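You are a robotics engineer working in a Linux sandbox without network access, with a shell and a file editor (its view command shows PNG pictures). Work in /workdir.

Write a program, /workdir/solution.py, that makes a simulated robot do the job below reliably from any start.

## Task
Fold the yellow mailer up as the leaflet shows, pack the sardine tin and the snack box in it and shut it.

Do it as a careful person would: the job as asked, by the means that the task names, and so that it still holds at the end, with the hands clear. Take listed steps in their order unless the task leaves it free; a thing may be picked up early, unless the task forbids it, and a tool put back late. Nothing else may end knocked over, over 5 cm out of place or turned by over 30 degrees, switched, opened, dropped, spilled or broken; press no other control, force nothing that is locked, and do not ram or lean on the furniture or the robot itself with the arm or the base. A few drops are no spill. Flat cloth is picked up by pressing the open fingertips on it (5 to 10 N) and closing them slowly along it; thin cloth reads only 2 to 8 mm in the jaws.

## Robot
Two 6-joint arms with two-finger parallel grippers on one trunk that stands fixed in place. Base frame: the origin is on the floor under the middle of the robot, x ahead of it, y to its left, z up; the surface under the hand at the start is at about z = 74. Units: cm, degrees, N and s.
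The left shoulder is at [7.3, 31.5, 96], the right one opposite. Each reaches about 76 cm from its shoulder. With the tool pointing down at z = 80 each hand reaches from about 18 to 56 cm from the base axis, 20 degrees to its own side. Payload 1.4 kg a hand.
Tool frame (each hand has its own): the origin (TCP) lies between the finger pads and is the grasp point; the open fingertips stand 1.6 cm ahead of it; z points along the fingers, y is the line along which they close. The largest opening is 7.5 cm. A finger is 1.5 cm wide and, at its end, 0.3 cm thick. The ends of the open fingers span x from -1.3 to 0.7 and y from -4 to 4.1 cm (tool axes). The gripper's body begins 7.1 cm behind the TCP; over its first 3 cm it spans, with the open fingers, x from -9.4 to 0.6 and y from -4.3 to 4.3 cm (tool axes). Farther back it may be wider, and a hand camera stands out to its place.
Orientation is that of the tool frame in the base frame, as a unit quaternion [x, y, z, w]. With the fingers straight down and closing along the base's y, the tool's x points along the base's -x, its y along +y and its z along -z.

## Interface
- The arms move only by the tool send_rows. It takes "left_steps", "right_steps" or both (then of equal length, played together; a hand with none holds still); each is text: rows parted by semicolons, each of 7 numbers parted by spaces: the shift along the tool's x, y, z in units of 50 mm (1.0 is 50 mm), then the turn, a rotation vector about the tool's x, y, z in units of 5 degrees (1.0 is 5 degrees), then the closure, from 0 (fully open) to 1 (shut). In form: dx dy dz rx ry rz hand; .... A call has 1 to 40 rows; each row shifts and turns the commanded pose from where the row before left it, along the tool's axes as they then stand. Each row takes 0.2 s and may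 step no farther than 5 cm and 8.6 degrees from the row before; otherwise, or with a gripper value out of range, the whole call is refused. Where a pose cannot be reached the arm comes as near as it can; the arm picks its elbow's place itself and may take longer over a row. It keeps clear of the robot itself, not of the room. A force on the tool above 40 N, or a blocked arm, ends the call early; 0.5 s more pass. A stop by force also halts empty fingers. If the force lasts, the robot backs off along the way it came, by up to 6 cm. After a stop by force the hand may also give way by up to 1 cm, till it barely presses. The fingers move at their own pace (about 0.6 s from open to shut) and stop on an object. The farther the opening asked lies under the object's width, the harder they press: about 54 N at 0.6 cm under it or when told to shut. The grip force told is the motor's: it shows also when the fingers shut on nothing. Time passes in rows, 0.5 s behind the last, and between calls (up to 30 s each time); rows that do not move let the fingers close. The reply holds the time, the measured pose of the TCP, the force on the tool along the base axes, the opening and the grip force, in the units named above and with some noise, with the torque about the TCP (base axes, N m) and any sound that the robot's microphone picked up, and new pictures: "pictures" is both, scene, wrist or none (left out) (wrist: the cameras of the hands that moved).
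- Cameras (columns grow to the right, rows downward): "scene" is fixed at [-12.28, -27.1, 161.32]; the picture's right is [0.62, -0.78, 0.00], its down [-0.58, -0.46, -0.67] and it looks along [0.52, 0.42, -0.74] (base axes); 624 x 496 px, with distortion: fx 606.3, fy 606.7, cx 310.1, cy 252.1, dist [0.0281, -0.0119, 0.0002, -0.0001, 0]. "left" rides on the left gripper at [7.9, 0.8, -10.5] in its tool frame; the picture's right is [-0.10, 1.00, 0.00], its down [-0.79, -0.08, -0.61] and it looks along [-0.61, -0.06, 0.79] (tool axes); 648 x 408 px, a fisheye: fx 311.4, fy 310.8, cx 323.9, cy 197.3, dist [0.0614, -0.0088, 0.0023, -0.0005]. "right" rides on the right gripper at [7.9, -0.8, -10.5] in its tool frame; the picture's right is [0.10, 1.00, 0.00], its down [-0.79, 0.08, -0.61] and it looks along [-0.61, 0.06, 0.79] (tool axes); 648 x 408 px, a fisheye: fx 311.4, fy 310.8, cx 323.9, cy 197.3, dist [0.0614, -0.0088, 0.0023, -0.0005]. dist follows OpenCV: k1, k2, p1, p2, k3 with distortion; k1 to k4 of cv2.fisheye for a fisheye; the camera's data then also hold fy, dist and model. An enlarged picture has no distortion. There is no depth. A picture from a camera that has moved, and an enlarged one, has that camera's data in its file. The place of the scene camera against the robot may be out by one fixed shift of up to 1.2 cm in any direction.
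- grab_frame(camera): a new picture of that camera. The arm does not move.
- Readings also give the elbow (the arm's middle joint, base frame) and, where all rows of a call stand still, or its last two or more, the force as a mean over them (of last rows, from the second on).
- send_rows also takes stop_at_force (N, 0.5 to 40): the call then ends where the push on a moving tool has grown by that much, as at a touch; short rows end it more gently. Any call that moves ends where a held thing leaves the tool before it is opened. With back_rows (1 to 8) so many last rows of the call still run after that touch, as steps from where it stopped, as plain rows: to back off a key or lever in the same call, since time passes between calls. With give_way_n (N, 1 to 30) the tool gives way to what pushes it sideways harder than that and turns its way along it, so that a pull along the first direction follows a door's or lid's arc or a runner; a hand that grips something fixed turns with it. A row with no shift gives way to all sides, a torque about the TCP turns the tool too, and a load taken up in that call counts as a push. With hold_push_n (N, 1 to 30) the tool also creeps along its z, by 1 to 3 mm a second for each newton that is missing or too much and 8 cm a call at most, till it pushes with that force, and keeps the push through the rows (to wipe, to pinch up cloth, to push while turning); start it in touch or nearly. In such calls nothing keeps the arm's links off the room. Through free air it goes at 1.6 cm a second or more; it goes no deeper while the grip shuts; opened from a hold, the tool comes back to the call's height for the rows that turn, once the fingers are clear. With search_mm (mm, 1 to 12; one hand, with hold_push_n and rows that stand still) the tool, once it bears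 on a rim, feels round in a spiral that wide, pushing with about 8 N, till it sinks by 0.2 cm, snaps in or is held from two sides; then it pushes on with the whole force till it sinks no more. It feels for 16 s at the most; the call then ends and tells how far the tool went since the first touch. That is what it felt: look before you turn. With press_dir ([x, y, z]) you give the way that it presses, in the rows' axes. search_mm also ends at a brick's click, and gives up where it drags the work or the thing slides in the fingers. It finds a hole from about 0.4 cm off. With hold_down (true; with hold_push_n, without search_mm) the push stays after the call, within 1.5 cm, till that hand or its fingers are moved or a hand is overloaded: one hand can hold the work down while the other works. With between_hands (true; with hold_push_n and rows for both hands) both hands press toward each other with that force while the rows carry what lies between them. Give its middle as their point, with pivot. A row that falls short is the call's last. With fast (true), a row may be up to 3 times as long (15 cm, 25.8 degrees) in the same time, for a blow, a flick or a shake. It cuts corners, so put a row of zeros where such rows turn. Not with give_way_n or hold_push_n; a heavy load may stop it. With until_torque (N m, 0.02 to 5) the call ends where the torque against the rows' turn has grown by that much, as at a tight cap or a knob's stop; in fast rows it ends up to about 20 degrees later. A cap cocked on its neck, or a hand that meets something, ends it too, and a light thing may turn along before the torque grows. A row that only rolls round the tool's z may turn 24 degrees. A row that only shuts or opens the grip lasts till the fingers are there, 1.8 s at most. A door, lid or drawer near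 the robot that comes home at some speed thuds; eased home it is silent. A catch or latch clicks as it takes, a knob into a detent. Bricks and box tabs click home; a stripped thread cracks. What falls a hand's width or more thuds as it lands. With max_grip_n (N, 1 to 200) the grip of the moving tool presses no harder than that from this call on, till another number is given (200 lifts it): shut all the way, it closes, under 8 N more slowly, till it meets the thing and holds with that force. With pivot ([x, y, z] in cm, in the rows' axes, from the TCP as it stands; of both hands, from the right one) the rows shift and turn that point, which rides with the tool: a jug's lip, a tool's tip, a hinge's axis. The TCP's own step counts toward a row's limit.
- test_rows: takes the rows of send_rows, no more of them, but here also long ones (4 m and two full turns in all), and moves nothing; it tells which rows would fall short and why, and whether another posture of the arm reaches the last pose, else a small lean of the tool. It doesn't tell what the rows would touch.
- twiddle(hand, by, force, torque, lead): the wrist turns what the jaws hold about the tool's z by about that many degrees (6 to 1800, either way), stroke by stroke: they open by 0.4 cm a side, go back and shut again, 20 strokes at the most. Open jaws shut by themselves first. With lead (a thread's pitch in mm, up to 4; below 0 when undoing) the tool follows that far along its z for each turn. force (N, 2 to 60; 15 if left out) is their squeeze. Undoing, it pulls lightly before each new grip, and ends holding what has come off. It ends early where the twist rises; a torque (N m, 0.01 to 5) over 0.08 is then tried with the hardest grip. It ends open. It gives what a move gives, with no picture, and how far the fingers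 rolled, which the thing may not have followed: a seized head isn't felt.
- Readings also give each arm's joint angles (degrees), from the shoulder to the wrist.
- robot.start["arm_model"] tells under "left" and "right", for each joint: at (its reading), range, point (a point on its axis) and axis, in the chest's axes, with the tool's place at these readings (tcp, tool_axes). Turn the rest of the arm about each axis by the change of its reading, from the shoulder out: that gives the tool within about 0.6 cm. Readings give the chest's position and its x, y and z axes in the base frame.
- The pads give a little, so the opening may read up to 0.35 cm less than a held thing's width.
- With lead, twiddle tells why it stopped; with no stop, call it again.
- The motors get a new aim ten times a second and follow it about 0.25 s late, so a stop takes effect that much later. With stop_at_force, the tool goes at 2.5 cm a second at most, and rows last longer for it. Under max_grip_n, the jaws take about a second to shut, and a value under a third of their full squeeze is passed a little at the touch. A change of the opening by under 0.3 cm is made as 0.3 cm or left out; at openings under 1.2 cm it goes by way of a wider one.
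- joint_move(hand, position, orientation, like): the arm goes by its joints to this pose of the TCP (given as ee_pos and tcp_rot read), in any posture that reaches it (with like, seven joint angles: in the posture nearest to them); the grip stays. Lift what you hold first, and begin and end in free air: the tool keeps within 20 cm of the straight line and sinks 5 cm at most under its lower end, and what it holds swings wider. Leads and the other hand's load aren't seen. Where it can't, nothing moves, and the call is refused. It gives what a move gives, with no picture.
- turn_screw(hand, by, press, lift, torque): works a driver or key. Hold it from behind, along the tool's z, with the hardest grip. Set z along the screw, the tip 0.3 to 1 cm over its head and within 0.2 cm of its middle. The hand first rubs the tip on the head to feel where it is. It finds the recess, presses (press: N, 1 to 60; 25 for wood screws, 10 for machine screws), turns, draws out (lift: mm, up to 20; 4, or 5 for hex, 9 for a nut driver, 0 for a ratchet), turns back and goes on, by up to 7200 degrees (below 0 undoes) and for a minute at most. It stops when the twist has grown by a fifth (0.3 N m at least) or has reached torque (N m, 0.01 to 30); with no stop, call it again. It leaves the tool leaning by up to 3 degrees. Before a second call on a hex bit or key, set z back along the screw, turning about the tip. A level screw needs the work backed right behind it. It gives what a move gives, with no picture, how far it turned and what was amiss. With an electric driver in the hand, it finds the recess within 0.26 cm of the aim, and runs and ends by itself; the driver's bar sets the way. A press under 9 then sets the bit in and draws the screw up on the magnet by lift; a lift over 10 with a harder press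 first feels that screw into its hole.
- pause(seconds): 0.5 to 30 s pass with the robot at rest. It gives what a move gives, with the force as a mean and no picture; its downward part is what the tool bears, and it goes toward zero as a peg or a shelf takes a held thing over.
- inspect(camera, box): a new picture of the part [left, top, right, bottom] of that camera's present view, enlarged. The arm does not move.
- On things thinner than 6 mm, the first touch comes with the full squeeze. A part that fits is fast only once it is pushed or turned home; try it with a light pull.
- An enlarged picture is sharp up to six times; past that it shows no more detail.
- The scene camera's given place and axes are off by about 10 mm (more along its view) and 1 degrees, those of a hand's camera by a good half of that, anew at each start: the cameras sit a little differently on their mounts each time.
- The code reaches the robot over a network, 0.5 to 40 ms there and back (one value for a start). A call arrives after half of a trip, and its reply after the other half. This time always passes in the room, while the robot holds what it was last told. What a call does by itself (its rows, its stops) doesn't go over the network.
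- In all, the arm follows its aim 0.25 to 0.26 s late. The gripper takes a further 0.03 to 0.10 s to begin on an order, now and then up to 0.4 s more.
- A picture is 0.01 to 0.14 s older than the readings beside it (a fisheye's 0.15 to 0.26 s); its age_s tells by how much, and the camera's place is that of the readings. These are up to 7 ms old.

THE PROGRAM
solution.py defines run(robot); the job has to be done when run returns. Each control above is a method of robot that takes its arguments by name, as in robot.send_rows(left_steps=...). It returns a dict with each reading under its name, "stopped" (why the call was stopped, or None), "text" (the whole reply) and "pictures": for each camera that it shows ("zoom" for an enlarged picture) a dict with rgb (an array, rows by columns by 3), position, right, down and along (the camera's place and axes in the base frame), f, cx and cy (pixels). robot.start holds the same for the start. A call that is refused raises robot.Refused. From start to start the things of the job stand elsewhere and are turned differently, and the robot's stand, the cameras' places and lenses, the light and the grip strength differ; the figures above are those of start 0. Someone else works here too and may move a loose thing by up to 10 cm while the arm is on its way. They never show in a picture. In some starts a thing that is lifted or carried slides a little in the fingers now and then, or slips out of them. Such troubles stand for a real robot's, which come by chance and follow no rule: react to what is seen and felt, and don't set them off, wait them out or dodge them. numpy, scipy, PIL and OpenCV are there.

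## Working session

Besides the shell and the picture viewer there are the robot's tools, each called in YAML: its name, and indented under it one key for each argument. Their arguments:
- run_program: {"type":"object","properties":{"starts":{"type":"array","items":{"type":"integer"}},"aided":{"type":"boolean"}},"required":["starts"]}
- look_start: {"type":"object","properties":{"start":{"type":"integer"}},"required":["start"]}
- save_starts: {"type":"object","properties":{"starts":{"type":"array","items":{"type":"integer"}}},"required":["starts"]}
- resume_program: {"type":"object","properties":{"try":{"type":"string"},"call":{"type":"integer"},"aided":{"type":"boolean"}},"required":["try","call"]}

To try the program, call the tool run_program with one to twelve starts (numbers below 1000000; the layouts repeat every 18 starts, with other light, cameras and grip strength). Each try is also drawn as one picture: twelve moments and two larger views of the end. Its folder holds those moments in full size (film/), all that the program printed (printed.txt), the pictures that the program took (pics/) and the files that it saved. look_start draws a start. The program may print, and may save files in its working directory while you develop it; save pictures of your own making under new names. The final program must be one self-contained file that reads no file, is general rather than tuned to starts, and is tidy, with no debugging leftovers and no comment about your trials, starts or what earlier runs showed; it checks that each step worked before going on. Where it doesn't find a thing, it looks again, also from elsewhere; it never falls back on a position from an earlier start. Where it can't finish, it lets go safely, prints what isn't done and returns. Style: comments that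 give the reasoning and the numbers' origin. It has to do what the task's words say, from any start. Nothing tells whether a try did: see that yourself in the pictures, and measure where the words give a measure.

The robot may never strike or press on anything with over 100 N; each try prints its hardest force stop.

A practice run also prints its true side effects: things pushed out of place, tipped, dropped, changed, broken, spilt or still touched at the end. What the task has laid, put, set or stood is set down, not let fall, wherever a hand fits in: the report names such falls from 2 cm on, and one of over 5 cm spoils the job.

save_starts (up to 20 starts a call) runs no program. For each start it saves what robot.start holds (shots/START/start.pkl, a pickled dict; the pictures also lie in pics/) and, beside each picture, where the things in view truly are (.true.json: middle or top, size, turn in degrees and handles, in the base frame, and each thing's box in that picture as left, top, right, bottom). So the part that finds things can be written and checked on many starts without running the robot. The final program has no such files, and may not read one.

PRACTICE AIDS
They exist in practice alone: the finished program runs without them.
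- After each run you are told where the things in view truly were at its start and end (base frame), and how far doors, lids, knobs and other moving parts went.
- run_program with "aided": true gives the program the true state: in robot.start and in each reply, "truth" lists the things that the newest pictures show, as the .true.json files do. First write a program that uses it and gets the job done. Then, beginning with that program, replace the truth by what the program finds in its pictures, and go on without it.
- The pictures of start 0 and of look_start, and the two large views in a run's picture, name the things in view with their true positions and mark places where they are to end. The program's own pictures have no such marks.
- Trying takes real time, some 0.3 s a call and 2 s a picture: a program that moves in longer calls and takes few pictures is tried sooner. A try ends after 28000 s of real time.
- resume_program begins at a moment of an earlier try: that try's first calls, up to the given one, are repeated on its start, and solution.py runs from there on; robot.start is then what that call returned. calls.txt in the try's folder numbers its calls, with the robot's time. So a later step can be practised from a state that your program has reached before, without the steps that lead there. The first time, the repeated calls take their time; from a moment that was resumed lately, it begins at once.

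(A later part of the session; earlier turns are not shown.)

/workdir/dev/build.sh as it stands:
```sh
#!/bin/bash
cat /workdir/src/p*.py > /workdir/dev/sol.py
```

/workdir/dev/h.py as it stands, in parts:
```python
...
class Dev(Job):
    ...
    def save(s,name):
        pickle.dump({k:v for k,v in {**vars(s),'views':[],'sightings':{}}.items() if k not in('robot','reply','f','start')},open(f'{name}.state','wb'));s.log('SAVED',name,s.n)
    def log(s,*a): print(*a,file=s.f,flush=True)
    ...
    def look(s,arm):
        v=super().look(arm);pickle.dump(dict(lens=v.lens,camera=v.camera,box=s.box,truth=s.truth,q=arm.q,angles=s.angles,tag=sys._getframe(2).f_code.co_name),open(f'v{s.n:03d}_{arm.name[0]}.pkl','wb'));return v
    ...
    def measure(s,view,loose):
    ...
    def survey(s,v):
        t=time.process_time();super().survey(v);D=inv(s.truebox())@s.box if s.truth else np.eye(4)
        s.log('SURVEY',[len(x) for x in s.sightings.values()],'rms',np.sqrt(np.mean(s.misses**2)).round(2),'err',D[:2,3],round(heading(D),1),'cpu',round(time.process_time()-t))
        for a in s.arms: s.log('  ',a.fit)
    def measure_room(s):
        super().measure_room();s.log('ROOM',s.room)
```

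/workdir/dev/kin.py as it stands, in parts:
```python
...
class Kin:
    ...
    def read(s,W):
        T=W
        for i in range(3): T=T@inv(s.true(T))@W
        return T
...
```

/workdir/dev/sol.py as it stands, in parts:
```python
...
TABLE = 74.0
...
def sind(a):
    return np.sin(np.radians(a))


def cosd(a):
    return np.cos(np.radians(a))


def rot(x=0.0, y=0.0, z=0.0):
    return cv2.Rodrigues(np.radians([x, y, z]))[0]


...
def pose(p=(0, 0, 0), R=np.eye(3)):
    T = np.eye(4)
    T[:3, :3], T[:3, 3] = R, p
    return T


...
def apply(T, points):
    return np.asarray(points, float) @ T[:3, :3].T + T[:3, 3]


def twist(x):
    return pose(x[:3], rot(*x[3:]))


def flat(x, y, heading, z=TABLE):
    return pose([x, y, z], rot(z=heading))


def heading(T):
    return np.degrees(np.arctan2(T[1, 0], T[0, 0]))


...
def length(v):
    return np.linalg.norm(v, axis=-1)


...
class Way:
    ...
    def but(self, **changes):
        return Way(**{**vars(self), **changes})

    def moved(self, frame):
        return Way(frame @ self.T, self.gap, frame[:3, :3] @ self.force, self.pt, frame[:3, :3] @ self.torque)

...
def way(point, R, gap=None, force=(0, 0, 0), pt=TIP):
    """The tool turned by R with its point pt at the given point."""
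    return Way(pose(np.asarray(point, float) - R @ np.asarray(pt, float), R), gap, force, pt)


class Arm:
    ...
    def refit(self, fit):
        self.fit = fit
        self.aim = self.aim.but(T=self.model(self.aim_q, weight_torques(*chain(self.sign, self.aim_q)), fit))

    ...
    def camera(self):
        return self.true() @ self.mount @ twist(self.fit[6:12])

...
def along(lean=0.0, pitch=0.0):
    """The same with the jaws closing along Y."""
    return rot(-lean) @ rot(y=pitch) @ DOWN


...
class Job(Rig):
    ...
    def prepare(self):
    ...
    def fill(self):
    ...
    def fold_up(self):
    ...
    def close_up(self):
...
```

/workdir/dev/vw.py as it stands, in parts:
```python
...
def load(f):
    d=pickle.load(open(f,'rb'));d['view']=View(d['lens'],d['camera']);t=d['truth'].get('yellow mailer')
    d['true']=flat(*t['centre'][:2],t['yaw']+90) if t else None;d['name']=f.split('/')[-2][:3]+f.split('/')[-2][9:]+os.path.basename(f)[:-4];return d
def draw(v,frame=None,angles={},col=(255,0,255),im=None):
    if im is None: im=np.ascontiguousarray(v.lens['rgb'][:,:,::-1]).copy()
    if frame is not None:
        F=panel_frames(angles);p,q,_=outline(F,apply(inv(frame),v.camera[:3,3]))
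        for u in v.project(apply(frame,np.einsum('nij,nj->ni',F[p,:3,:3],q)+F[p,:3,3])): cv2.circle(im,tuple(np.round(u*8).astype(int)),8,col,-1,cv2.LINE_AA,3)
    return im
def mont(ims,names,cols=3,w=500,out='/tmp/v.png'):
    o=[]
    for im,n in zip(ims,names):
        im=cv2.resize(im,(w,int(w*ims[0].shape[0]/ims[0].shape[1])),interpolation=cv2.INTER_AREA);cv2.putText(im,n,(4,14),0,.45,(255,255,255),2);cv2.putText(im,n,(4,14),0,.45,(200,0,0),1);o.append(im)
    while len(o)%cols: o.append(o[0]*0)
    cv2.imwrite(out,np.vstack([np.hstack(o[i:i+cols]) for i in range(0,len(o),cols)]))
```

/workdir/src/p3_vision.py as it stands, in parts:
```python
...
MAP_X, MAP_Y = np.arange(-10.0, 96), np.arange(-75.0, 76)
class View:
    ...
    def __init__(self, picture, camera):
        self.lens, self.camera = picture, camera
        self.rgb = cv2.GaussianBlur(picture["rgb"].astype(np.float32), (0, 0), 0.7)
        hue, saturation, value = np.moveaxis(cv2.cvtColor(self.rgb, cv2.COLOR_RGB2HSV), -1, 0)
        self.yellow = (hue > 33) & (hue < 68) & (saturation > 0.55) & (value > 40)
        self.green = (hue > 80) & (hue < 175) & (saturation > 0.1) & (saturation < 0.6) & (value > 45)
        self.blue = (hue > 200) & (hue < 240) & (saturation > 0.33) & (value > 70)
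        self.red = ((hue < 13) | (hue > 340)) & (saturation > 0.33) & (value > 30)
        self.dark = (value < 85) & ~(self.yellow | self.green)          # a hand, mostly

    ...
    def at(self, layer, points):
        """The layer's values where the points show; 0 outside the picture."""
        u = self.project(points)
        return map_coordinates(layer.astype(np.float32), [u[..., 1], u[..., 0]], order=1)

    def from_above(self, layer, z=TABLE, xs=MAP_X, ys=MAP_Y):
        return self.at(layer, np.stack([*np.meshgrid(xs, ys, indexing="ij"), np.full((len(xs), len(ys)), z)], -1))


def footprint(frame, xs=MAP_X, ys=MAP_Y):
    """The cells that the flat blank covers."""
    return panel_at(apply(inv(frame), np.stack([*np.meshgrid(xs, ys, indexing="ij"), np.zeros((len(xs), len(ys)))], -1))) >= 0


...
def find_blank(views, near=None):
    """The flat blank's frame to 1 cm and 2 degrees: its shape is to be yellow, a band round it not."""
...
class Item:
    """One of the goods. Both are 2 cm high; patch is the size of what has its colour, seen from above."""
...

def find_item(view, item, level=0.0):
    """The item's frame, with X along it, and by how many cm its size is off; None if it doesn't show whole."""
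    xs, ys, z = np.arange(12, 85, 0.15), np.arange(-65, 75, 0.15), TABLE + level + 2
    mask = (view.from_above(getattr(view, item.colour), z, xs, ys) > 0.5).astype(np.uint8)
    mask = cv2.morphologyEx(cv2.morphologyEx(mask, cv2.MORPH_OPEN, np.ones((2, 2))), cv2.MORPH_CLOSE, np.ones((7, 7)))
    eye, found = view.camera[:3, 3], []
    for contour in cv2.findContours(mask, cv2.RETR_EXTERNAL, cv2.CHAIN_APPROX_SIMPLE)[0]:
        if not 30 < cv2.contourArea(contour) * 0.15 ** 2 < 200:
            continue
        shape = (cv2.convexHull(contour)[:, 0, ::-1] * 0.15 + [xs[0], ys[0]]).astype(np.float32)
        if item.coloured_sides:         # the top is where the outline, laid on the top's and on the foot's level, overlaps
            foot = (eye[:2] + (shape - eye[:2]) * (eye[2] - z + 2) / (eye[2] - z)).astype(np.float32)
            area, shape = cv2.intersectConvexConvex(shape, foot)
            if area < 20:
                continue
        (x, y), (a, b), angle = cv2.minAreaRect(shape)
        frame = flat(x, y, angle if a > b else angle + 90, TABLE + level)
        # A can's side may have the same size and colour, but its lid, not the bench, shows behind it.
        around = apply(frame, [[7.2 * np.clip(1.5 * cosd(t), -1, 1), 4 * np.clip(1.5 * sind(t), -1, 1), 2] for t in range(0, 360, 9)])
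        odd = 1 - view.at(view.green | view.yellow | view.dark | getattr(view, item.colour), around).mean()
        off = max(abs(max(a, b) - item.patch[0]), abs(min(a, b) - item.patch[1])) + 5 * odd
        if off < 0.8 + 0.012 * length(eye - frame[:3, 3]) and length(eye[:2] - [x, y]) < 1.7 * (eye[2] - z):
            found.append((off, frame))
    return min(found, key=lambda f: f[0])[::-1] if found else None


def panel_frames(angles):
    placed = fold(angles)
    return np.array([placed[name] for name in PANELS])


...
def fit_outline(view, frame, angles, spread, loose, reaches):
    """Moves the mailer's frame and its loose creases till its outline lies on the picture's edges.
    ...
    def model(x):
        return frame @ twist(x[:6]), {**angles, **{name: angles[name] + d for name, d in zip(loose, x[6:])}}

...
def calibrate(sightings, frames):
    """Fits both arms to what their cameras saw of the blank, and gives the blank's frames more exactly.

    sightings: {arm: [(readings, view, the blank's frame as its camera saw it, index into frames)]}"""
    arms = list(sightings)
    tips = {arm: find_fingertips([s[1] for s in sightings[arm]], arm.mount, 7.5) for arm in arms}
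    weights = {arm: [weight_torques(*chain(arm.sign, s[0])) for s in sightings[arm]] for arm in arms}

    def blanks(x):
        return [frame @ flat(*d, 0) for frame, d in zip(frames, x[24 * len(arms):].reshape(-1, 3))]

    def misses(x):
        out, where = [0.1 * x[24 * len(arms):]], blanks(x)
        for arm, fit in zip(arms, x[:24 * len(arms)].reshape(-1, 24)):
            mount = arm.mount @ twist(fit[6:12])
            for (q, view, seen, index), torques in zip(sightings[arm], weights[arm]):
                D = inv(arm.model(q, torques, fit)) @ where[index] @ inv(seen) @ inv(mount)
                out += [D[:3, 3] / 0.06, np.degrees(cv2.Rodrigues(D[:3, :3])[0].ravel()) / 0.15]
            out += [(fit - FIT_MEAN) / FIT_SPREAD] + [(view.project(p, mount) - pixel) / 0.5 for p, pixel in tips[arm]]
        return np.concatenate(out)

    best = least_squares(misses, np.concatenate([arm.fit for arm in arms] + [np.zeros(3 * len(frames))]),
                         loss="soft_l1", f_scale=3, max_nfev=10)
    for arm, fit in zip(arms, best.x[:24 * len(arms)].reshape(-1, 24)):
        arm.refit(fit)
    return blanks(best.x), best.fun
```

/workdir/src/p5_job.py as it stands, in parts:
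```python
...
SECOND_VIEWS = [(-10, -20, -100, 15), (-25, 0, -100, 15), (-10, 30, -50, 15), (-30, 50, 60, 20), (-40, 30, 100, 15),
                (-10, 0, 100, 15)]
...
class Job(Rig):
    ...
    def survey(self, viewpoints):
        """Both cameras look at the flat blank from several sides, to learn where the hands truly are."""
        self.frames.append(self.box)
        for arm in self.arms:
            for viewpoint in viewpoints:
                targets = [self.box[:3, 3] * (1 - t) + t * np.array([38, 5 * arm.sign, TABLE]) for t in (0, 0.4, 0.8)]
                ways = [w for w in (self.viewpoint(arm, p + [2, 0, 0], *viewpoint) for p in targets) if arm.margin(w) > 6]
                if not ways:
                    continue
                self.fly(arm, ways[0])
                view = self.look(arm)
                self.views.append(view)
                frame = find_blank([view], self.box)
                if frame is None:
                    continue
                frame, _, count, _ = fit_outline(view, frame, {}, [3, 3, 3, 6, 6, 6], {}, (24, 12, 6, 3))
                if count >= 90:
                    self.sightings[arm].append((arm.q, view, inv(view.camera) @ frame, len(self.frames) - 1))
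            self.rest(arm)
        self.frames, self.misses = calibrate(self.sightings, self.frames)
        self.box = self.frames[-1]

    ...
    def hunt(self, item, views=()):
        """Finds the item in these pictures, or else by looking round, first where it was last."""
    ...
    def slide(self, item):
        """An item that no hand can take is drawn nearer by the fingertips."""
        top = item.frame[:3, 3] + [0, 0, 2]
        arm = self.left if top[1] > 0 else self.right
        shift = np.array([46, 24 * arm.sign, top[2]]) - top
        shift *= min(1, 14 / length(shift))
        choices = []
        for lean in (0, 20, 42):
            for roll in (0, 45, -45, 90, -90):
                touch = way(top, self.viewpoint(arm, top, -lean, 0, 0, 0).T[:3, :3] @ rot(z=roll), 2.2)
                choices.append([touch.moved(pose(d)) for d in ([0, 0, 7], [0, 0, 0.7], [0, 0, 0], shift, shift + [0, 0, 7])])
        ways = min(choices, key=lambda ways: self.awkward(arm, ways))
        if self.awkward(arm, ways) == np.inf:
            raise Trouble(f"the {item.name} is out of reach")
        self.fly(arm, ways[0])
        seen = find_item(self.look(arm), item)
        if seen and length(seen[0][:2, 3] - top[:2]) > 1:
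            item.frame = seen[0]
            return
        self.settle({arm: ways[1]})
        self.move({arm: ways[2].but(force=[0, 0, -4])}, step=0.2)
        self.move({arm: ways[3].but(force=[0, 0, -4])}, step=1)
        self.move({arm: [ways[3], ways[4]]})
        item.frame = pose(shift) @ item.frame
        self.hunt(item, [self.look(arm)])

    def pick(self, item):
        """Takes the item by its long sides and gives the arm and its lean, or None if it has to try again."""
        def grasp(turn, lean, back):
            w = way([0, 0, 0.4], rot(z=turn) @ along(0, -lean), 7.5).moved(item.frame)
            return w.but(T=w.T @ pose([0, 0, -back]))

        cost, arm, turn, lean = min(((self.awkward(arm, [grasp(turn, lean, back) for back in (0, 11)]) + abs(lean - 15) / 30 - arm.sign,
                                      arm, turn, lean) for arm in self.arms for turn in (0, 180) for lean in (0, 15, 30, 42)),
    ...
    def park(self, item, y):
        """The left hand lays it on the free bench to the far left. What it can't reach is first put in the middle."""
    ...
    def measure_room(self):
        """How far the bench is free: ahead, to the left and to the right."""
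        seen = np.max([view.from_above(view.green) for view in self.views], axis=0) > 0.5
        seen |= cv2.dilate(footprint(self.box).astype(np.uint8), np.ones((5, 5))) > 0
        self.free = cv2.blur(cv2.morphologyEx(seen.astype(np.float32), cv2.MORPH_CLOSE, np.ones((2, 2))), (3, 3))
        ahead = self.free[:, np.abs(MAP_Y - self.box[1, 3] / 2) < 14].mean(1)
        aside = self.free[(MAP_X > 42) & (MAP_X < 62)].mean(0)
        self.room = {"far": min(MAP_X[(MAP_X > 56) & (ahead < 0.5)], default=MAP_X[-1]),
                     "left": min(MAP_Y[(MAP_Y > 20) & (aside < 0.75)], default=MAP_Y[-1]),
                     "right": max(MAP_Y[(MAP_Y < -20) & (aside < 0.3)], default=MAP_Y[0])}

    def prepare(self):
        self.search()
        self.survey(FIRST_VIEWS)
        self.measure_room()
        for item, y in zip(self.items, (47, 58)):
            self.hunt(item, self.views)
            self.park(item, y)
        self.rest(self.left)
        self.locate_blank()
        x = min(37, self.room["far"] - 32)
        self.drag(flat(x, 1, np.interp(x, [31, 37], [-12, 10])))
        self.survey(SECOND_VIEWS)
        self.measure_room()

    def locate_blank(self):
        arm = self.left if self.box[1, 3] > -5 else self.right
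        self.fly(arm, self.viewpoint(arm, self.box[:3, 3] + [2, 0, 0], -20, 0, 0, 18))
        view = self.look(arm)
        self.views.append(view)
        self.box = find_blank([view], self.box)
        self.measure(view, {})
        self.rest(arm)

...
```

View /tmp/v.png

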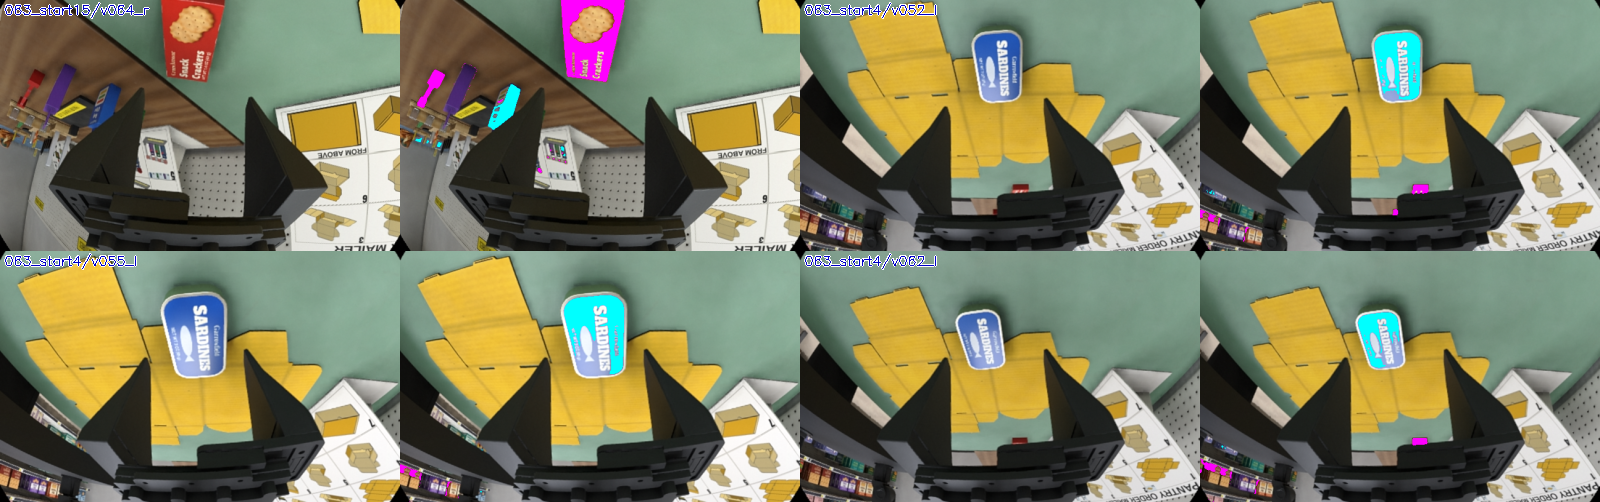

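```bash
cd /workdir && python3 - <<'E'
import re
p='src/p3_vision.py';s=open(p).read()
s=s.replace('''        self.blue = (hue > 200) & (hue < 240) & (saturation > 0.33) & (value > 70)
        self.red = ((hue < 13) | (hue > 340)) & (saturation > 0.33) & (value > 30)
''','''        self.blue = ((hue > 200) & (hue < 240) & (value > 70)) * saturation
        self.red = (((hue < 13) | (hue > 340)) & (value > 30)) * saturation
''')
a=s.index('def find_item');b=s.index('def panel_frames')
s=s[:a]+'''def colour_patches(view, colour, z):
    """Outlines, seen from above at the height z, of what has the colour fully or, as under glare, faintly."""
    xs, ys = np.arange(12, 85, 0.15), np.arange(-65, 75, 0.15)
    strength = view.from_above(getattr(view, colour), z, xs, ys)
    for least in (0.33, 0.14):
        mask = cv2.morphologyEx((strength > least).astype(np.uint8), cv2.MORPH_OPEN, np.ones((3, 3)))
        for contour in cv2.findContours(cv2.morphologyEx(mask, cv2.MORPH_CLOSE, np.ones((9, 9))), cv2.RETR_EXTERNAL,
                                        cv2.CHAIN_APPROX_SIMPLE)[0]:
            j, i, columns, rows = cv2.boundingRect(contour)
            if 25 < cv2.contourArea(contour) * 0.15 ** 2 < 200 and (strength[i:i + rows, j:j + columns] > 0.33).mean() > 0.08:
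                yield (cv2.convexHull(contour)[:, 0, ::-1] * 0.15 + [xs[0], ys[0]]).astype(np.float32)


def find_item(view, item, level=0.0, expected=False):
    """The item's frame, with X along it, and by how many cm its size is off; None if it doesn't show whole."""
    eye, z, found = view.camera[:3, 3], TABLE + level + 2, []
    for shape in colour_patches(view, item.colour, z):
        if item.coloured_sides:         # the top is where the outline, laid on the top's and on the foot's level, overlaps
            foot = (eye[:2] + (shape - eye[:2]) * (eye[2] - z + 2) / (eye[2] - z)).astype(np.float32)
            area, shape = cv2.intersectConvexConvex(shape, foot)
            if area < 20:
                continue
        (x, y), (a, b), angle = cv2.minAreaRect(shape)
        frame = flat(x, y, angle if a > b else angle + 90, TABLE + level)
        off = max(abs(max(a, b) - item.patch[0]), abs(min(a, b) - item.patch[1]))
        if not (expected and length(item.frame[:2, 3] - [x, y]) < 4):
            # A can's side may have the same size and colour, but its lid, not the bench, shows behind it.
            around = [[7.2 * np.clip(1.5 * cosd(t), -1, 1), 4 * np.clip(1.5 * sind(t), -1, 1), 2] for t in range(0, 360, 9)]
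            usual = view.green | view.yellow | view.dark | (getattr(view, item.colour) > 0.33)
            off += 5 * (1 - view.at(usual, apply(frame, around)).mean())
        if off < 0.8 + 0.012 * length(eye - frame[:3, 3]) and length(eye[:2] - [x, y]) < 1.7 * (eye[2] - z):
            found.append((off, frame))
    return min(found, key=lambda f: f[0])[::-1] if found else None


'''+s[b:]
s=s.replace('''        arm.refit(fit)
    return blanks''','''        arm.refit(fit)
        for (q, view, *_), torques in zip(sightings[arm], weights[arm]):
            view.camera = arm.model(q, torques, fit) @ arm.mount @ twist(fit[6:12])
    return blanks''')
open(p,'w').write(s)
p='src/p5_job.py';s=open(p).read()
s=s.replace('''                frame = find_blank([view], self.box)
                if frame is None:
                    continue
                frame, _, count, _ = fit_outline(view, frame, {}, [3, 3, 3, 6, 6, 6], {}, (24, 12, 6, 3))
''','''                frame, _, count, _ = fit_outline(view, self.box, {}, [3, 3, 3, 6, 6, 6], {}, (48, 24, 12, 6, 3))
''')
s=s.replace('''        def grasp(turn, lean, back):
            w = way([0, 0, 0.4], rot(z=turn) @ along(0, -lean), 7.5).moved(item.frame)
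            return w.but(T=w.T @ pose([0, 0, -back]))
''','''        def grasp(turn, lean, back):
            """Drawn back, the hand also stands off to its camera's side, which brings the item to the picture's middle."""
            w = way([0, 0, 0.4], rot(z=turn) @ along(0, -lean), 7.5).moved(item.frame)
            return w.but(T=w.T @ pose([np.interp(back, [3.5, 5.5, 11], [0, 1.5, 3]), 0, -back]))
''')
s=s.replace("            seen = find_item(self.look(arm), item)\n            if not seen:","            seen = find_item(self.look(arm), item, expected=True)\n            if not seen:")
s=s.replace("        seen = find_item(self.look(arm), item)\n        if seen and","        seen = find_item(self.look(arm), item, expected=True)\n        if seen and")
a=s.index('        seen = np.max([view.from_above');b=s.index('        ahead = self.free')
s=s[:a]+'''        cells = np.stack(np.meshgrid(MAP_X, MAP_Y, indexing="ij"), -1)
        bare = seen = 0
        for view in self.views:         # the steeper a view, the more it counts
            weight = 1 / (1 + (length(cells - view.camera[:2, 3]) / (view.camera[2, 3] - TABLE)) ** 2) ** 2
            bare, seen = bare + weight * view.from_above(view.green), seen + weight * view.from_above(~(view.dark | view.yellow))
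        free = (bare > 0.5 * seen) | (cv2.dilate(footprint(self.box).astype(np.uint8), np.ones((5, 5))) > 0)
        for item in self.items:
            free |= length(cells - item.frame[:2, 3]) < 8.5
        self.free = cv2.blur(cv2.morphologyEx(free.astype(np.float32), cv2.MORPH_CLOSE, np.ones((2, 2))), (3, 3))
'''+s[b:]
s=s.replace('''        self.measure_room()
        for item, y in zip(self.items, (47, 58)):
            self.hunt(item, self.views)
            self.park(item, y)
''','''        for item in self.items:
            self.hunt(item, self.views[::-1])
        self.measure_room()
        for item, y in zip(self.items, (47, 58)):
            self.park(item, y)
''')
s=s.replace('''        self.survey(SECOND_VIEWS)
        self.measure_room()
''','''        self.survey(SECOND_VIEWS)
''')
s=s.replace('''        self.box = find_blank([view], self.box)
        self.measure(view, {})
''','''        self.measure(view, {})
''')
open(p,'w').write(s)
s=open('dev/h.py').read()
s=s.replace("super().measure_room();s.log('ROOM',s.room)","super().measure_room();s.log('ROOM',{k:int(v) for k,v in s.room.items()});pickle.dump(([(v.lens,v.camera) for v in s.views],s.box,s.items,s.truth,s.free),open('room.pkl','wb'))")
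open('dev/h.py','w').write(s)
E
cat > /tmp/b.py <<'E'
from vw import *
I=[Item("sardine tin", "blue", (9.9, 5.1), 5.6, 25, False), Item("snack box", "red", (11.5, 5.2), 5.2, 9, True)]
for f in sorted(glob.glob('/workdir/runs/063_start*/v*.pkl')):
    d=load(f);o=d['name']+d['tag']
    for it in I:
        r=find_item(d['view'],it);t=d['truth'][it.name]
        if r: o+=f" {it.name[:3]} {r[0][:2,3]-t['centre'][:2]} {(heading(r[0])-t['yaw']+90)%180-90:.0f} off {r[1]:.2f}"
    if int(f[-9:-6])<70:print(o)
E
dev/py /tmp/b.py
```

```text
06315v005_lprepare
06315v007_rprepare sna [ 5.26 -0.83] -0 off 1.31
06315v010_lsurvey
06315v013_lsurvey
06315v016_lsurvey
06315v019_lsurvey
06315v023_rsurvey
06315v026_rsurvey
06315v029_rsurvey
06315v032_rsurvey
06315v036_ldeliver sar [-0.15  0.31] 0 off 0.02
06315v039_ldeliver sar [-0.14  0.22] -0 off 0.02
06315v055_rdeliver sna [ 1.31 -0.11] -4 off 0.35
06315v058_rdeliver
06315v061_rdeliver sna [ 3.48 -0.73] -0 off 0.16
06315v064_rdeliver
06315v067_rdeliver sna [ 3.31 -0.91] -1 off 0.51
0634v005_lprepare
0634v007_rprepare
0634v010_lsurvey sar [ 2.92 -1.95] -1 off 0.47
0634v013_lsurvey
0634v016_lsurvey
0634v019_lsurvey sar [4.55 0.19] -1 off 0.66
0634v023_rsurvey sar [1.02 0.36] 6 off 0.20
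0634v026_rsurvey
0634v029_rsurvey
0634v032_rsurvey sar [ 0.04 -0.49] 6 off 0.16
0634v037_ldeliver sar [0.04 0.81] 1 off 0.36
0634v040_ldeliver sar [-0.45  1.18] 2 off 0.12
0634v043_ldeliver sar [0.18 0.81] 1 off 0.13
0634v046_ldeliver sar [0.18 0.66] 1 off 0.37
0634v049_ldeliver sar [-0.5   1.24] 1 off 0.11
0634v052_ldeliver sar [0.18 0.78] 1 off 0.14
0634v055_ldeliver sar [0.16 0.66] 1 off 0.40
0634v058_ldeliver sar [-0.56  1.34] 3 off 0.11
0634v062_ldeliver sar [-0.02  0.76] 0 off 0.37
0634v065_ldeliver sar [-0.49  1.25] 2 off 0.03
0634v068_ldeliver sar [0.18 0.8 ] 1 off 0.14
```

```bash
cd /workdir && dev/build.sh && cat > dev/exp.py <<'E'
from h import *
def run(robot):
    J=Dev(robot);J.prepare();J.save('a');J.fold_up();J.save('b');J.fill();J.save('c');J.close_up()
E
cat > dev/lg <<'E'
#!/bin/bash
# lg try start [from-call [to-call]]
f=$(ls -d /workdir/runs/$(printf %03d $1)_start$2)/log.txt
awk -v a=${3:-0} -v b=${4:-99999} '/^#/{n=substr($1,2)+0} n>=a&&n<=b' $f | grep -vE '^#[0-9]+ (survey|rest):' | grep -vE '^\s+(~|\^|File "solution|try:)' | cut -c1-${W:-190}
E
chmod +x dev/lg
```

```text
(no output)
```

run_program:
  starts: [15,4]
  aided: true

```text
start 15: the program ran to its end; ended at 87 s after 78 calls; force stops 0; side effects: none; picture: runs/064_start15/film.png
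truly, at the start (base frame, cm): yellow mailer middle [41.2, 0.2, 74.1], turned -81.0 degrees; sardine tin middle [54.1, 31.5, 75.0], turned -29.0 degrees; yellow mailer inside top [41.6, 0.2, 74.3], turned -81.0 degrees; snack box middle [59.5, -28.3, 75.0], turned 142.0 degrees; saltine stack middle [50.2, 48.2, 78.3], turned -83.0 degrees; tomato paste can middle [50.2, 57.0, 78.3], turned -83.0 degrees; saltine stack middle [59.0, 57.0, 78.3], turned -97.0 degrees; salsa jar middle [59.0, 48.2, 78.0], turned -97.0 degrees; drying sachet pack middle [54.2, -51.0, 79.2], turned -83.0 degrees; storage caddy middle [56.2, 74.5, 77.0], turned -90.0 degrees; yellow mailer left inner wall middle [38.1, 20.4, 74.1], turned to 0.0 degrees (shut 90.0, open 0.0); tomato paste can middle [67.8, 48.2, 78.3], turned -97.0 degrees; salsa jar middle [67.8, 57.0, 78.0], turned -83.0 degrees; yellow mailer right inner wall middle [44.4, -20.0, 74.1], turned to 0.0 degrees (shut 90.0, open 0.0); yellow mailer left wall top middle [38.6, 17.0, 74.1], turned to 0.0 degrees (shut 90.0, open 0.0); yellow mailer right front ear middle [34.1, -13.8, 74.1], turned to -0.0 degrees (shut 90.0, open 0.0)
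truly, at the end (base frame, cm): yellow mailer middle [41.2, 0.2, 74.1], turned -81.0 degrees; sardine tin middle [33.1, 46.5, 75.0], turned 0.0 degrees; yellow mailer inside top [41.6, 0.2, 74.3], turned -81.0 degrees; snack box middle [59.7, -28.1, 75.0], turned 142.0 degrees; yellow mailer right inner wall middle [44.4, -20.0, 74.1], turned to 0.0 degrees (shut 90.0, open 0.0); yellow mailer right back ear middle [52.3, -11.0, 74.1], turned to 0.0 degrees (shut 90.0, open 0.0); yellow mailer right lid wing middle [61.3, -8.4, 74.1], turned to 0.0 degrees (shut 90.0, open 0.0); yellow mailer right wall top middle [43.9, -16.6, 74.1], turned to 0.0 degrees (shut 90.0, open 0.0); bag clip pack middle [62.2, -48.5, 79.2], turned -86.0 degrees; yellow mailer right outer wall middle [43.3, -13.2, 74.1], turned to 0.0 degrees (shut 90.0, open 0.0); drying sachet pack middle [54.2, -51.0, 79.2], turned -83.0 degrees; jar label pack middle [70.2, -51.0, 79.2], turned -96.0 degrees; saltine stack middle [50.2, 48.2, 78.3], turned -83.0 degrees; yellow mailer left inner wall middle [38.1, 20.4, 74.1], turned to 0.0 degrees (shut 90.0, open 0.0); yellow mailer right front ear middle [34.1, -13.8, 74.1], turned to -0.0 degrees (shut 90.0, open 0.0); yellow mailer lid middle [59.5, 3.0, 74.1], turned to -0.0 degrees (shut 90.0, open 0.0)
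truly, parts that move: yellow mailer left inner wall turns from 90 (shut) to 0 (open) degrees: 0 at the start, 0 to 0 on the way, 0 at the end; yellow mailer right inner wall turns from 90 (shut) to 0 (open) degrees: 0 at the start, 0 to 0 on the way, 0 at the end; yellow mailer left wall top turns from 90 (shut) to 0 (open) degrees: 0 at the start, 0 to 0 on the way, 0 at the end; yellow mailer right front ear turns from 90 (shut) to 0 (open) degrees: -0 at the start, -0 to -0 on the way, -0 at the end; yellow mailer left outer wall turns from 90 (shut) to 0 (open) degrees: 0 at the start, 0 to 0 on the way, 0 at the end; yellow mailer left front ear turns from 90 (shut) to 0 (open) degrees: -0 at the start, -0 to -0 on the way, -0 at the end; yellow mailer left back ear turns from 90 (shut) to 0 (open) degrees: 0 at the start, 0 to 0 on the way, 0 at the end; yellow mailer left lid wing turns from 90 (shut) to 0 (open) degrees: 0 at the start, 0 to 0 on the way, 0 at the end

start 4: the program ran to its end; ended at 288 s after 245 calls; force stops 0; side effects: mailer is still touched; mailer front is still touched; picture: runs/064_start4/film.png
truly, at the start (base frame, cm): yellow mailer middle [34.2, -0.4, 74.2], turned -88.0 degrees; sardine tin middle [45.8, 15.1, 75.3], turned -86.0 degrees; yellow mailer inside top [34.6, -0.3, 74.3], turned -88.0 degrees; snack box middle [53.3, -36.1, 75.0], turned -92.0 degrees; tomato paste can middle [45.2, 47.0, 78.3], turned -83.0 degrees; saltine stack middle [45.2, 38.2, 78.3], turned -83.0 degrees; drying sachet pack middle [49.2, -61.0, 79.2], turned -83.0 degrees; saltine stack middle [54.0, 47.0, 78.3], turned -97.0 degrees; salsa jar middle [54.0, 38.2, 78.0], turned -97.0 degrees; bag clip pack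 middle [57.2, -58.5, 79.2], turned -86.0 degrees; yellow mailer left inner wall middle [33.3, 20.0, 74.2], turned to -0.0 degrees (shut 90.0, open 0.0); crossbar middle [45.2, -80.0, 75.2], turned -90.0 degrees; yellow mailer left wall top middle [33.5, 16.6, 74.2], turned to -0.0 degrees (shut 90.0, open 0.0); storage caddy middle [51.2, 64.5, 77.0], turned -90.0 degrees; yellow mailer left outer wall middle [33.6, 13.1, 74.2], turned to -0.0 degrees (shut 90.0, open 0.0); yellow mailer left front ear middle [24.5, 12.0, 74.2], turned to -0.0 degrees (shut 90.0, open 0.0)
truly, at the end (base frame, cm): yellow mailer middle [37.0, 0.5, 74.2], turned -89.0 degrees; sardine tin middle [33.3, 45.9, 75.0], turned 0.0 degrees; yellow mailer inside top [37.4, 0.5, 74.3], turned -89.0 degrees; snack box middle [33.5, 56.9, 75.0], turned 1.0 degrees; yellow mailer front wall middle [27.8, 0.3, 74.6], turned to 9.3 degrees (shut 90.0, open 0.0); yellow mailer left front ear middle [27.6, 13.1, 74.6], turned to 0.0 degrees (shut 90.0, open 0.0); yellow mailer left outer wall middle [36.7, 14.0, 74.2], turned to 0.6 degrees (shut 90.0, open 0.0); yellow mailer right front ear middle [28.2, -12.4, 74.6], turned to 0.1 degrees (shut 90.0, open 0.0); yellow mailer left wall top middle [36.6, 17.5, 74.2], turned to -0.0 degrees (shut 90.0, open 0.0); yellow mailer right inner wall middle [37.5, -19.9, 74.3], turned to -0.0 degrees (shut 90.0, open 0.0); yellow mailer right outer wall middle [37.3, -13.0, 74.2], turned to 0.6 degrees (shut 90.0, open 0.0); yellow mailer right wall top middle [37.4, -16.5, 74.2], turned to -0.0 degrees (shut 90.0, open 0.0); yellow mailer back wall middle [46.3, 0.7, 74.2], turned to -0.4 degrees (shut 90.0, open 0.0); yellow mailer left inner wall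 middle [36.6, 20.9, 74.3], turned to -0.0 degrees (shut 90.0, open 0.0); yellow mailer left back ear middle [45.9, 13.5, 74.2], turned to 0.0 degrees (shut 90.0, open 0.0); yellow mailer right back ear middle [46.5, -12.0, 74.2], turned to 0.0 degrees (shut 90.0, open 0.0)
truly, parts that move: yellow mailer left inner wall turns from 90 (shut) to 0 (open) degrees: -0 at the start, -0 to -0 on the way, -0 at the end; yellow mailer left wall top turns from 90 (shut) to 0 (open) degrees: -0 at the start, -0 to -0 on the way, -0 at the end; yellow mailer left outer wall turns from 90 (shut) to 0 (open) degrees: -0 at the start, -0 to 0.6 on the way, 0.6 at the end; yellow mailer left front ear turns from 90 (shut) to 0 (open) degrees: -0 at the start, -0 to -0 on the way, 0 at the end; yellow mailer left back ear turns from 90 (shut) to 0 (open) degrees: -0 at the start, -0 to -0 on the way, 0 at the end; yellow mailer right inner wall turns from 90 (shut) to 0 (open) degrees: 0 at the start, 0 to 0 on the way, -0 at the end; yellow mailer right wall top turns from 90 (shut) to 0 (open) degrees: 0 at the start, 0 to 0 on the way, -0 at the end; yellow mailer right outer wall turns from 90 (shut) to 0 (open) degrees: 0 at the start, 0 to 0.6 on the way, 0.6 at the end
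```

```bash
cd /workdir && dev/lg 64 15 | grep -vE 'pick|deliver|release' | tail -22; dev/lg 64 15 60 | head -12;  dev/lg 64 4 | grep -vE ' (pick|deliver|release):' | head -60
```

```text
SURVEY [4, 4] rms 1.4 err [-0.4   0.14] -0.7 cpu 1
   [-0.17  0.7   0.83  0.93 -0.54  0.71  0.12 -0.22 -0.05  0.62 -0.39  0.53  0.62  0.6   0.25  0.14 -0.7  -0.17 -0.   -0.    0.04  1.    1.44  0.7 ]
   [ 0.4   0.57  0.7   0.68 -1.1  -1.21  0.09  0.43  0.81 -0.06  0.63 -0.76  0.52  0.08  0.09 -1.03 -1.51  0.38 -0.    0.01 -0.05  0.93  1.5   0.7 ]
ROOM {'far': 77, 'left': 58, 'right': -39}
   self.move({arm: arm.aim.but(T=pose([0, 0, 8]) @ arm.aim.T, force=[0, 0, 0])})
  File "/workdir/dev/h.py", line 39, in move
  File "/workdir/dev/sol.py", line 253, in move
    self.add_leg({arm: ways[min(i, len(ways) - 1)] for arm, ways in plan.items()}, step, turn, rows)
  File "/workdir/dev/sol.py", line 300, in add_leg
    steps = {arm: arm.rows_to(starts[arm].toward(w, k / count)) for arm, w in goals.items()}
  File "/workdir/dev/sol.py", line 225, in rows_to
    raise Trouble(f"the {self.name} arm can't reach there")
sol.Trouble: the right arm can't reach there
#60 deliver:1229 t69 L(-1.0,47.3,2.8) o5.55 |  dM(0.4,-0.1,1)
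#61 deliver:1230 t70 L(-1.1,47.4,1.5) o5.55 |  dM(0.4,-0.1,1) sar[33.4, 46.6, 76.2],0
#62 deliver:1231 t71 L(-1.4,47.2,0.3)e(-0.4,-0.2,-0.0) o5.55 |  dM(0.4,-0.1,1) sar[33.1, 46.4, 75.0],0
#63 release:1217 t72 L(-1.2,47.0,0.3)e(-0.3,-0.3,0.0) o6.26 |  dM(0.4,-0.1,1)
#64 release:1218 t74 L(-0.7,47.3,8.4) o6.26 |  dM(0.4,-0.1,1)
#66 pick:1200 t78 R(9.0,-26.7,10.2) o7.5 |  dM(0.4,-0.1,1)
#69 pick:1200 t80 R(13.0,-29.4,5.4)F(-10,1,1) o7.5 |  dM(0.4,-0.1,1)
#72 pick:1209 t82 R(14.2,-31.0,3.8)F(-13,1,1) o7.5 |  dM(0.4,-0.1,1)
#73 pick:1209 t82 R(14.5,-30.9,3.9) o7.5 |  dM(0.4,-0.1,1)
#74 pick:1210 t83 R(15.1,-31.4,1.0)e(0.0,0.2,0.6)F(7,-1,3) o7.5 |  dM(0.4,-0.1,1)
#75 pick:1210 t84 R(15.0,-31.4,0.9)e(-0.1,0.2,0.5)F(-4,1,3) o7.5 |  dM(0.4,-0.1,1)
#76 pick:1210 t85 R(14.9,-31.4,0.9)e(-0.1,0.2,0.5) o7.5 |  dM(0.4,-0.1,1)
SURVEY [4, 4] rms 1.96 err [0.6  0.64] 1.1 cpu 1
   [ 1.03  0.42  0.27  0.19 -0.15 -1.66  0.04  0.06 -0.11  0.69  1.01 -0.93 -0.38 -0.01 -0.24 -0.02 -0.95  1.01 -0.    0.07  0.09  0.74  1.5   0.69]
   [ 0.16  0.12 -0.33 -0.65  0.24  0.73  0.7  -0.09 -0.11  0.12 -0.61  0.08 -0.35  0.7  -0.72  0.1  -1.09  0.15  0.    0.1   0.1   0.75  1.51  0.7 ]
ROOM {'far': 71, 'left': 44, 'right': -44}
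#171 locate_blank:1303 t183 L(-4.6,6.7,14.0) o7.52 |  dM(-0.1,-1.0,-1)
  MEASURE err(0.62,0.81,0.5) prior(0.1,1.0,1) 
  CHEAT box
#175 drag:911 t189 L(-0.2,-0.1,9.2)F(-5,7,0) o7.52 |  dM(0.0,0.0,-0)
#176 drag:912 t190 L(-0.2,-0.1,1.2) o7.52 |  dM(0.0,0.0,-0)
#177 drag:912 t191 L(-0.1,0.2,1.2)F(-5,7,1) o7.52 |  dM(0.0,0.0,-0)
#178 drag:912 t192 L(-0.1,-0.0,1.3) o7.52 |  dM(0.0,0.0,-0)
#179 drag:913 t193 L(-0.1,-0.0,0.5)F(3,-2,11) o7.48 |  dM(0.0,0.0,-0)
#180 drag:915 t195 L(-1.2,-1.1,0.5)e(-1.2,-1.1,0.2)F(-4,-1,9) o7.44 |  dM(-1.6,-0.8,-8)
#181 drag:915 t195 L(-0.5,-0.7,0.5)e(-0.5,-0.7,0.2)F(-1,-6,9) o7.44 |  dM(-1.0,-0.6,-8)
#182 drag:915 t196 L(-0.1,-0.5,0.4)e(-0.1,-0.5,0.1)F(-3,-3,11) o7.48 |  dM(-0.7,-0.4,-8)
#183 drag:916 t197 L(1.5,1.4,9.0)e(1.5,1.4,-0.3) o7.52 |  dM(-0.5,-0.2,-8)
SURVEY [10, 10] rms 0.69 err [0.44 1.01] 2.1 cpu 2
   [ 1.39  0.87  0.25 -0.16  0.08 -3.9   0.26  0.04 -0.19  0.65  0.28 -0.31 -0.71  0.15 -0.1  -0.02 -1.1   0.75 -0.    0.07  0.07  0.88  1.5   0.68]
   [ 1.18  0.79 -0.01 -1.89  0.21  1.47  0.63 -0.09 -0.16  0.1  -0.4  -0.29  0.55 -0.22 -0.13  0.12 -1.17  0.66  0.    0.06  0.06  0.84  1.43  0.71]
SAVED a 222
#223 locate:900 t251 R(-5.1,-8.5,20.1) o7.52 |  dM(-0.5,-1.0,-2)
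  MEASURE err(0.30,0.94,2.1) prior(0.4,1.0,2) front 0>0.3/0.0 
  CHEAT box
#226 raise_front_wall:975 t254 R(-1.9,-27.1,13.9) o3.0 |  dM(0.0,0.0,-0)
#227 raise_front_wall:979 t256 L(-5.5,2.9,8.9)F(-3,6,-0) o7.52 |  dM(0.0,0.0,-0)
#228 raise_front_wall:980 t257 L(-5.5,2.9,0.9) o7.52 |  dM(0.0,0.0,-0)
#229 raise_front_wall:980 t258 L(-5.5,3.2,0.9) o7.52 |  dM(0.0,0.0,-0)
#230 raise_front_wall:980 t259 L(-5.4,3.2,0.9) o7.52 |  dM(0.0,0.0,-0)
#231 raise_front_wall:981 t260 L(-5.7,3.6,0.3)e(-0.3,0.6,0.0)F(-2,2,28) o7.52 |  dM(0.0,0.0,-0)
#232 raise_front_wall:982 t266 L(-5.1,3.7,0.4)e(0.3,0.7,0.1)F(-1,1,28) o6.04 |  dM(0.0,0.0,-0)
#233 raise_front_wall:985 t269 L(-6.4,3.5,0.5)e(-0.6,0.5,0.2)F(-5,3,21) o5.96 | FW30 dM(0.0,0.0,-0)
#235 raise_front_wall:988 t275 L(-5.5,3.2,0.9) o7.52 | FW9 dM(0.5,-0.2,-1)
#236 raise_front_wall:989 t278 L(-1.9,27.0,14.2) o3.04 |  dM(0.5,-0.2,-1)
#237 locate:900 t279 R(-4.9,-8.6,20.3) o7.52 | FW9 dM(0.5,-0.2,-1)
  MEASURE err(0.20,0.89,2.3) prior(-0.5,0.2,1) front 14>8.8/9.3 
  CHEAT box
#240 raise_front_wall:975 t282 R(-1.8,-27.2,14.1) o3.04 |  dM(0.0,0.0,0)
#241 raise_front_wall:979 t284 L(-5.4,3.0,9.0) o7.44 | FW9 dM(0.0,0.0,0)
#242 raise_front_wall:980 t285 L(-5.4,3.1,0.8) o7.44 | FW9 dM(0.0,0.0,0)
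#243 raise_front_wall:980 t286 L(-5.5,3.0,0.8) o7.44 | FW9 dM(0.0,0.0,0)
#244 raise_front_wall:980 t287 L(-5.4,3.0,0.9) o7.44 | FW9 dM(0.0,0.0,0)
#245 raise_front_wall:981 t288 L(-10.1,3.3,0.3)F(-1,0,22) o7.44 | FW9 dM(0.0,0.0,0) left hand out of reach, approached as far as the arm can: row 6 (row 6: the arm would meet the robot's bod
orkdir/dev/exp.py", line 3, in run
    J=Dev(robot);J.prepare();J.save('a');J.fold_up();J.save('b');J.fill();J.save('c');J.close_up()
  File "/workdir/dev/sol.py", line 1323, in fold_up
    self.raise_front_wall()
  File "/workdir/dev/sol.py", line 981, in raise_front_wall
    self.go(arm, pinch(-2.5, lean, press=25), step=0.1)
  File "/workdir/dev/sol.py", line 831, in go
    return self.move(self.placed({arm: ways}), **options)
  File "/workdir/dev/h.py", line 39, in move
  File "/workdir/dev/sol.py", line 268, in move
    raise Trouble(reply["stopped"] or "an arm could not go on")
sol.Trouble: an arm could not go on
```

```bash
cd /workdir && dev/lg 64 15 77 | head -3; cat > /tmp/b.py <<'E'
from vw import *
I=[Item("sardine tin", "blue", (9.9, 5.1), 5.6, 25, False), Item("snack box", "red", (11.5, 5.2), 5.2, 9, True)]
ims=[];ns=[]
for f in sorted(glob.glob('/workdir/runs/064_start15/v*.pkl'))[-2:]:
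    d=load(f);v=d['view'];it=I[1];t=d['truth'][it.name];it.frame=flat(*t['centre'][:2],0);r=find_item(v,it,expected=True);print(r[0][:2,3]-t['centre'][:2],heading(r[0]),t['yaw'],r[1],d['q']);ims.append(draw(v));ns.append(d['name'])
for k in(15,4):
    V,B,items,T,free=pickle.load(open(f'/workdir/runs/064_start{k}/room.pkl','rb'))
    ims.append(cv2.cvtColor((free[::-1,::-1]*255).astype(np.uint8),cv2.COLOR_GRAY2BGR));ns.append(str(k))
mont(ims,ns,4,400)
E
dev/py /tmp/b.py;  dev/lg 64 4 | grep -E ' (pick|deliver|release):' | awk '{print $1,$2,$4,$5,$8,$9,$10,$11}' | grep -vE 'deliver:1229|deliver:1230' | cut -c1-100 | tail -32
```

```text
#77 pick:1211 t86 R(15.3,-31.2,0.8)e(0.3,0.3,0.4)F(3,-1,4) o6.01 |  dM(0.4,-0.1,1)
#78 release:1217 t87 R(15.9,-30.8,0.9)e(0.8,0.7,0.5)F(-5,1,4) o7.5 |  dM(0.4,-0.1,1)
#78 release:1218 t87 R(15.9,-30.8,0.9)e(0.8,0.7,0.5)F(-5,1,4) o7.5 |  dM(0.4,-0.1,1)
[ 0.74 -0.19] 140.90614318847656 142.0 0.31441497802734375 [ 5.46 46.04 68.1  53.86 -8.31 44.77]
[ 0.74 -0.5 ] 140.44032287597656 142.0 0.4766426086425781 [ 2.69 60.9  51.71 55.43 -8.09 43.28]
#121 release:1217 L(3.9,-2.9,0.7)e(0.1,-0.2,0.3) o7.52    
#122 release:1218 L(3.8,-2.8,7.9)e(0.0,-0.1,-0.5) o7.52    
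#123 pick:1200 L(-1.9,-2.6,10.0)F(5,-5,0) o7.52    
#126 pick:1200 L(1.0,-2.7,5.3)F(-3,4,1) o7.52    
#129 pick:1209 L(3.1,-2.7,3.6)F(-4,4,1) o7.52    
#130 pick:1209 L(3.0,-2.8,3.7) o7.52    
#131 pick:1210 L(3.8,-3.0,0.7)e(-0.0,-0.2,0.3) o7.52    
#132 pick:1210 L(3.8,-3.0,0.7)e(-0.0,-0.2,0.3) o7.52    
#133 pick:1210 L(3.8,-3.0,0.7)e(-0.0,-0.2,0.3) o7.52    
#134 pick:1211 L(4.0,-2.6,0.7)e(0.1,0.2,0.3)F(3,-3,4) o5.72    
#135 release:1217 L(4.1,-3.0,0.7)e(0.3,-0.2,0.3) o7.52    
#136 release:1218 L(3.9,-2.5,7.9)e(0.1,0.2,-0.5) o7.52    
#137 pick:1200 L(-1.8,-2.5,10.2) o7.52    
#140 pick:1200 L(0.9,-2.6,5.3) o7.52    
#143 pick:1209 L(3.1,-2.7,3.8)F(-4,5,1) o7.52    
#144 pick:1210 L(3.8,-2.9,0.7)F(-4,4,2) o7.52    
#145 pick:1210 L(3.8,-2.9,0.7)F(-3,3,3) o7.52    
#146 pick:1210 L(3.8,-2.8,0.7)F(-3,3,3) o7.52    
#147 pick:1211 L(3.9,-2.5,0.7)e(0.0,0.3,0.3)F(3,-4,4) o6.04    
#148 release:1217 L(4.1,-3.0,0.7)e(0.2,-0.2,0.3) o7.52    
#149 release:1218 L(4.0,-2.8,7.8)e(0.2,0.0,-0.6) o7.52    
#150 pick:1200 L(-1.8,-2.4,10.0)F(3,-5,0) o7.52    
#153 pick:1200 L(1.0,-2.8,5.3)F(-3,5,-0) o7.52    
#156 pick:1209 L(3.1,-2.8,3.7)F(-4,4,0) o7.52    
#157 pick:1210 L(4.0,-3.0,0.7)e(0.1,-0.2,0.3) o7.52    
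#158 pick:1210 L(4.0,-3.0,0.7)e(0.1,-0.1,0.3) o7.52    
#159 pick:1210 L(4.0,-3.0,0.7) o7.52    
#160 pick:1211 L(3.9,-2.7,0.7)e(-0.1,0.2,0.3) o5.04    
#161 deliver:1228 L(0.9,57.6,2.3)e(-0.5,-0.2,-0.6)F(-4,-5,1) o5.0 sna[33.4, 56.9, 77.0],1 
#167 deliver:1231 L(1.1,57.5,0.3)e(-0.3,-0.3,0.0) o5.0 sna[33.5, 56.9, 75.0],1 
#168 release:1217 L(1.1,57.1,0.4)e(-0.3,-0.6,0.1) o5.92    
#169 release:1218 L(1.6,57.8,8.5) o5.92    
```

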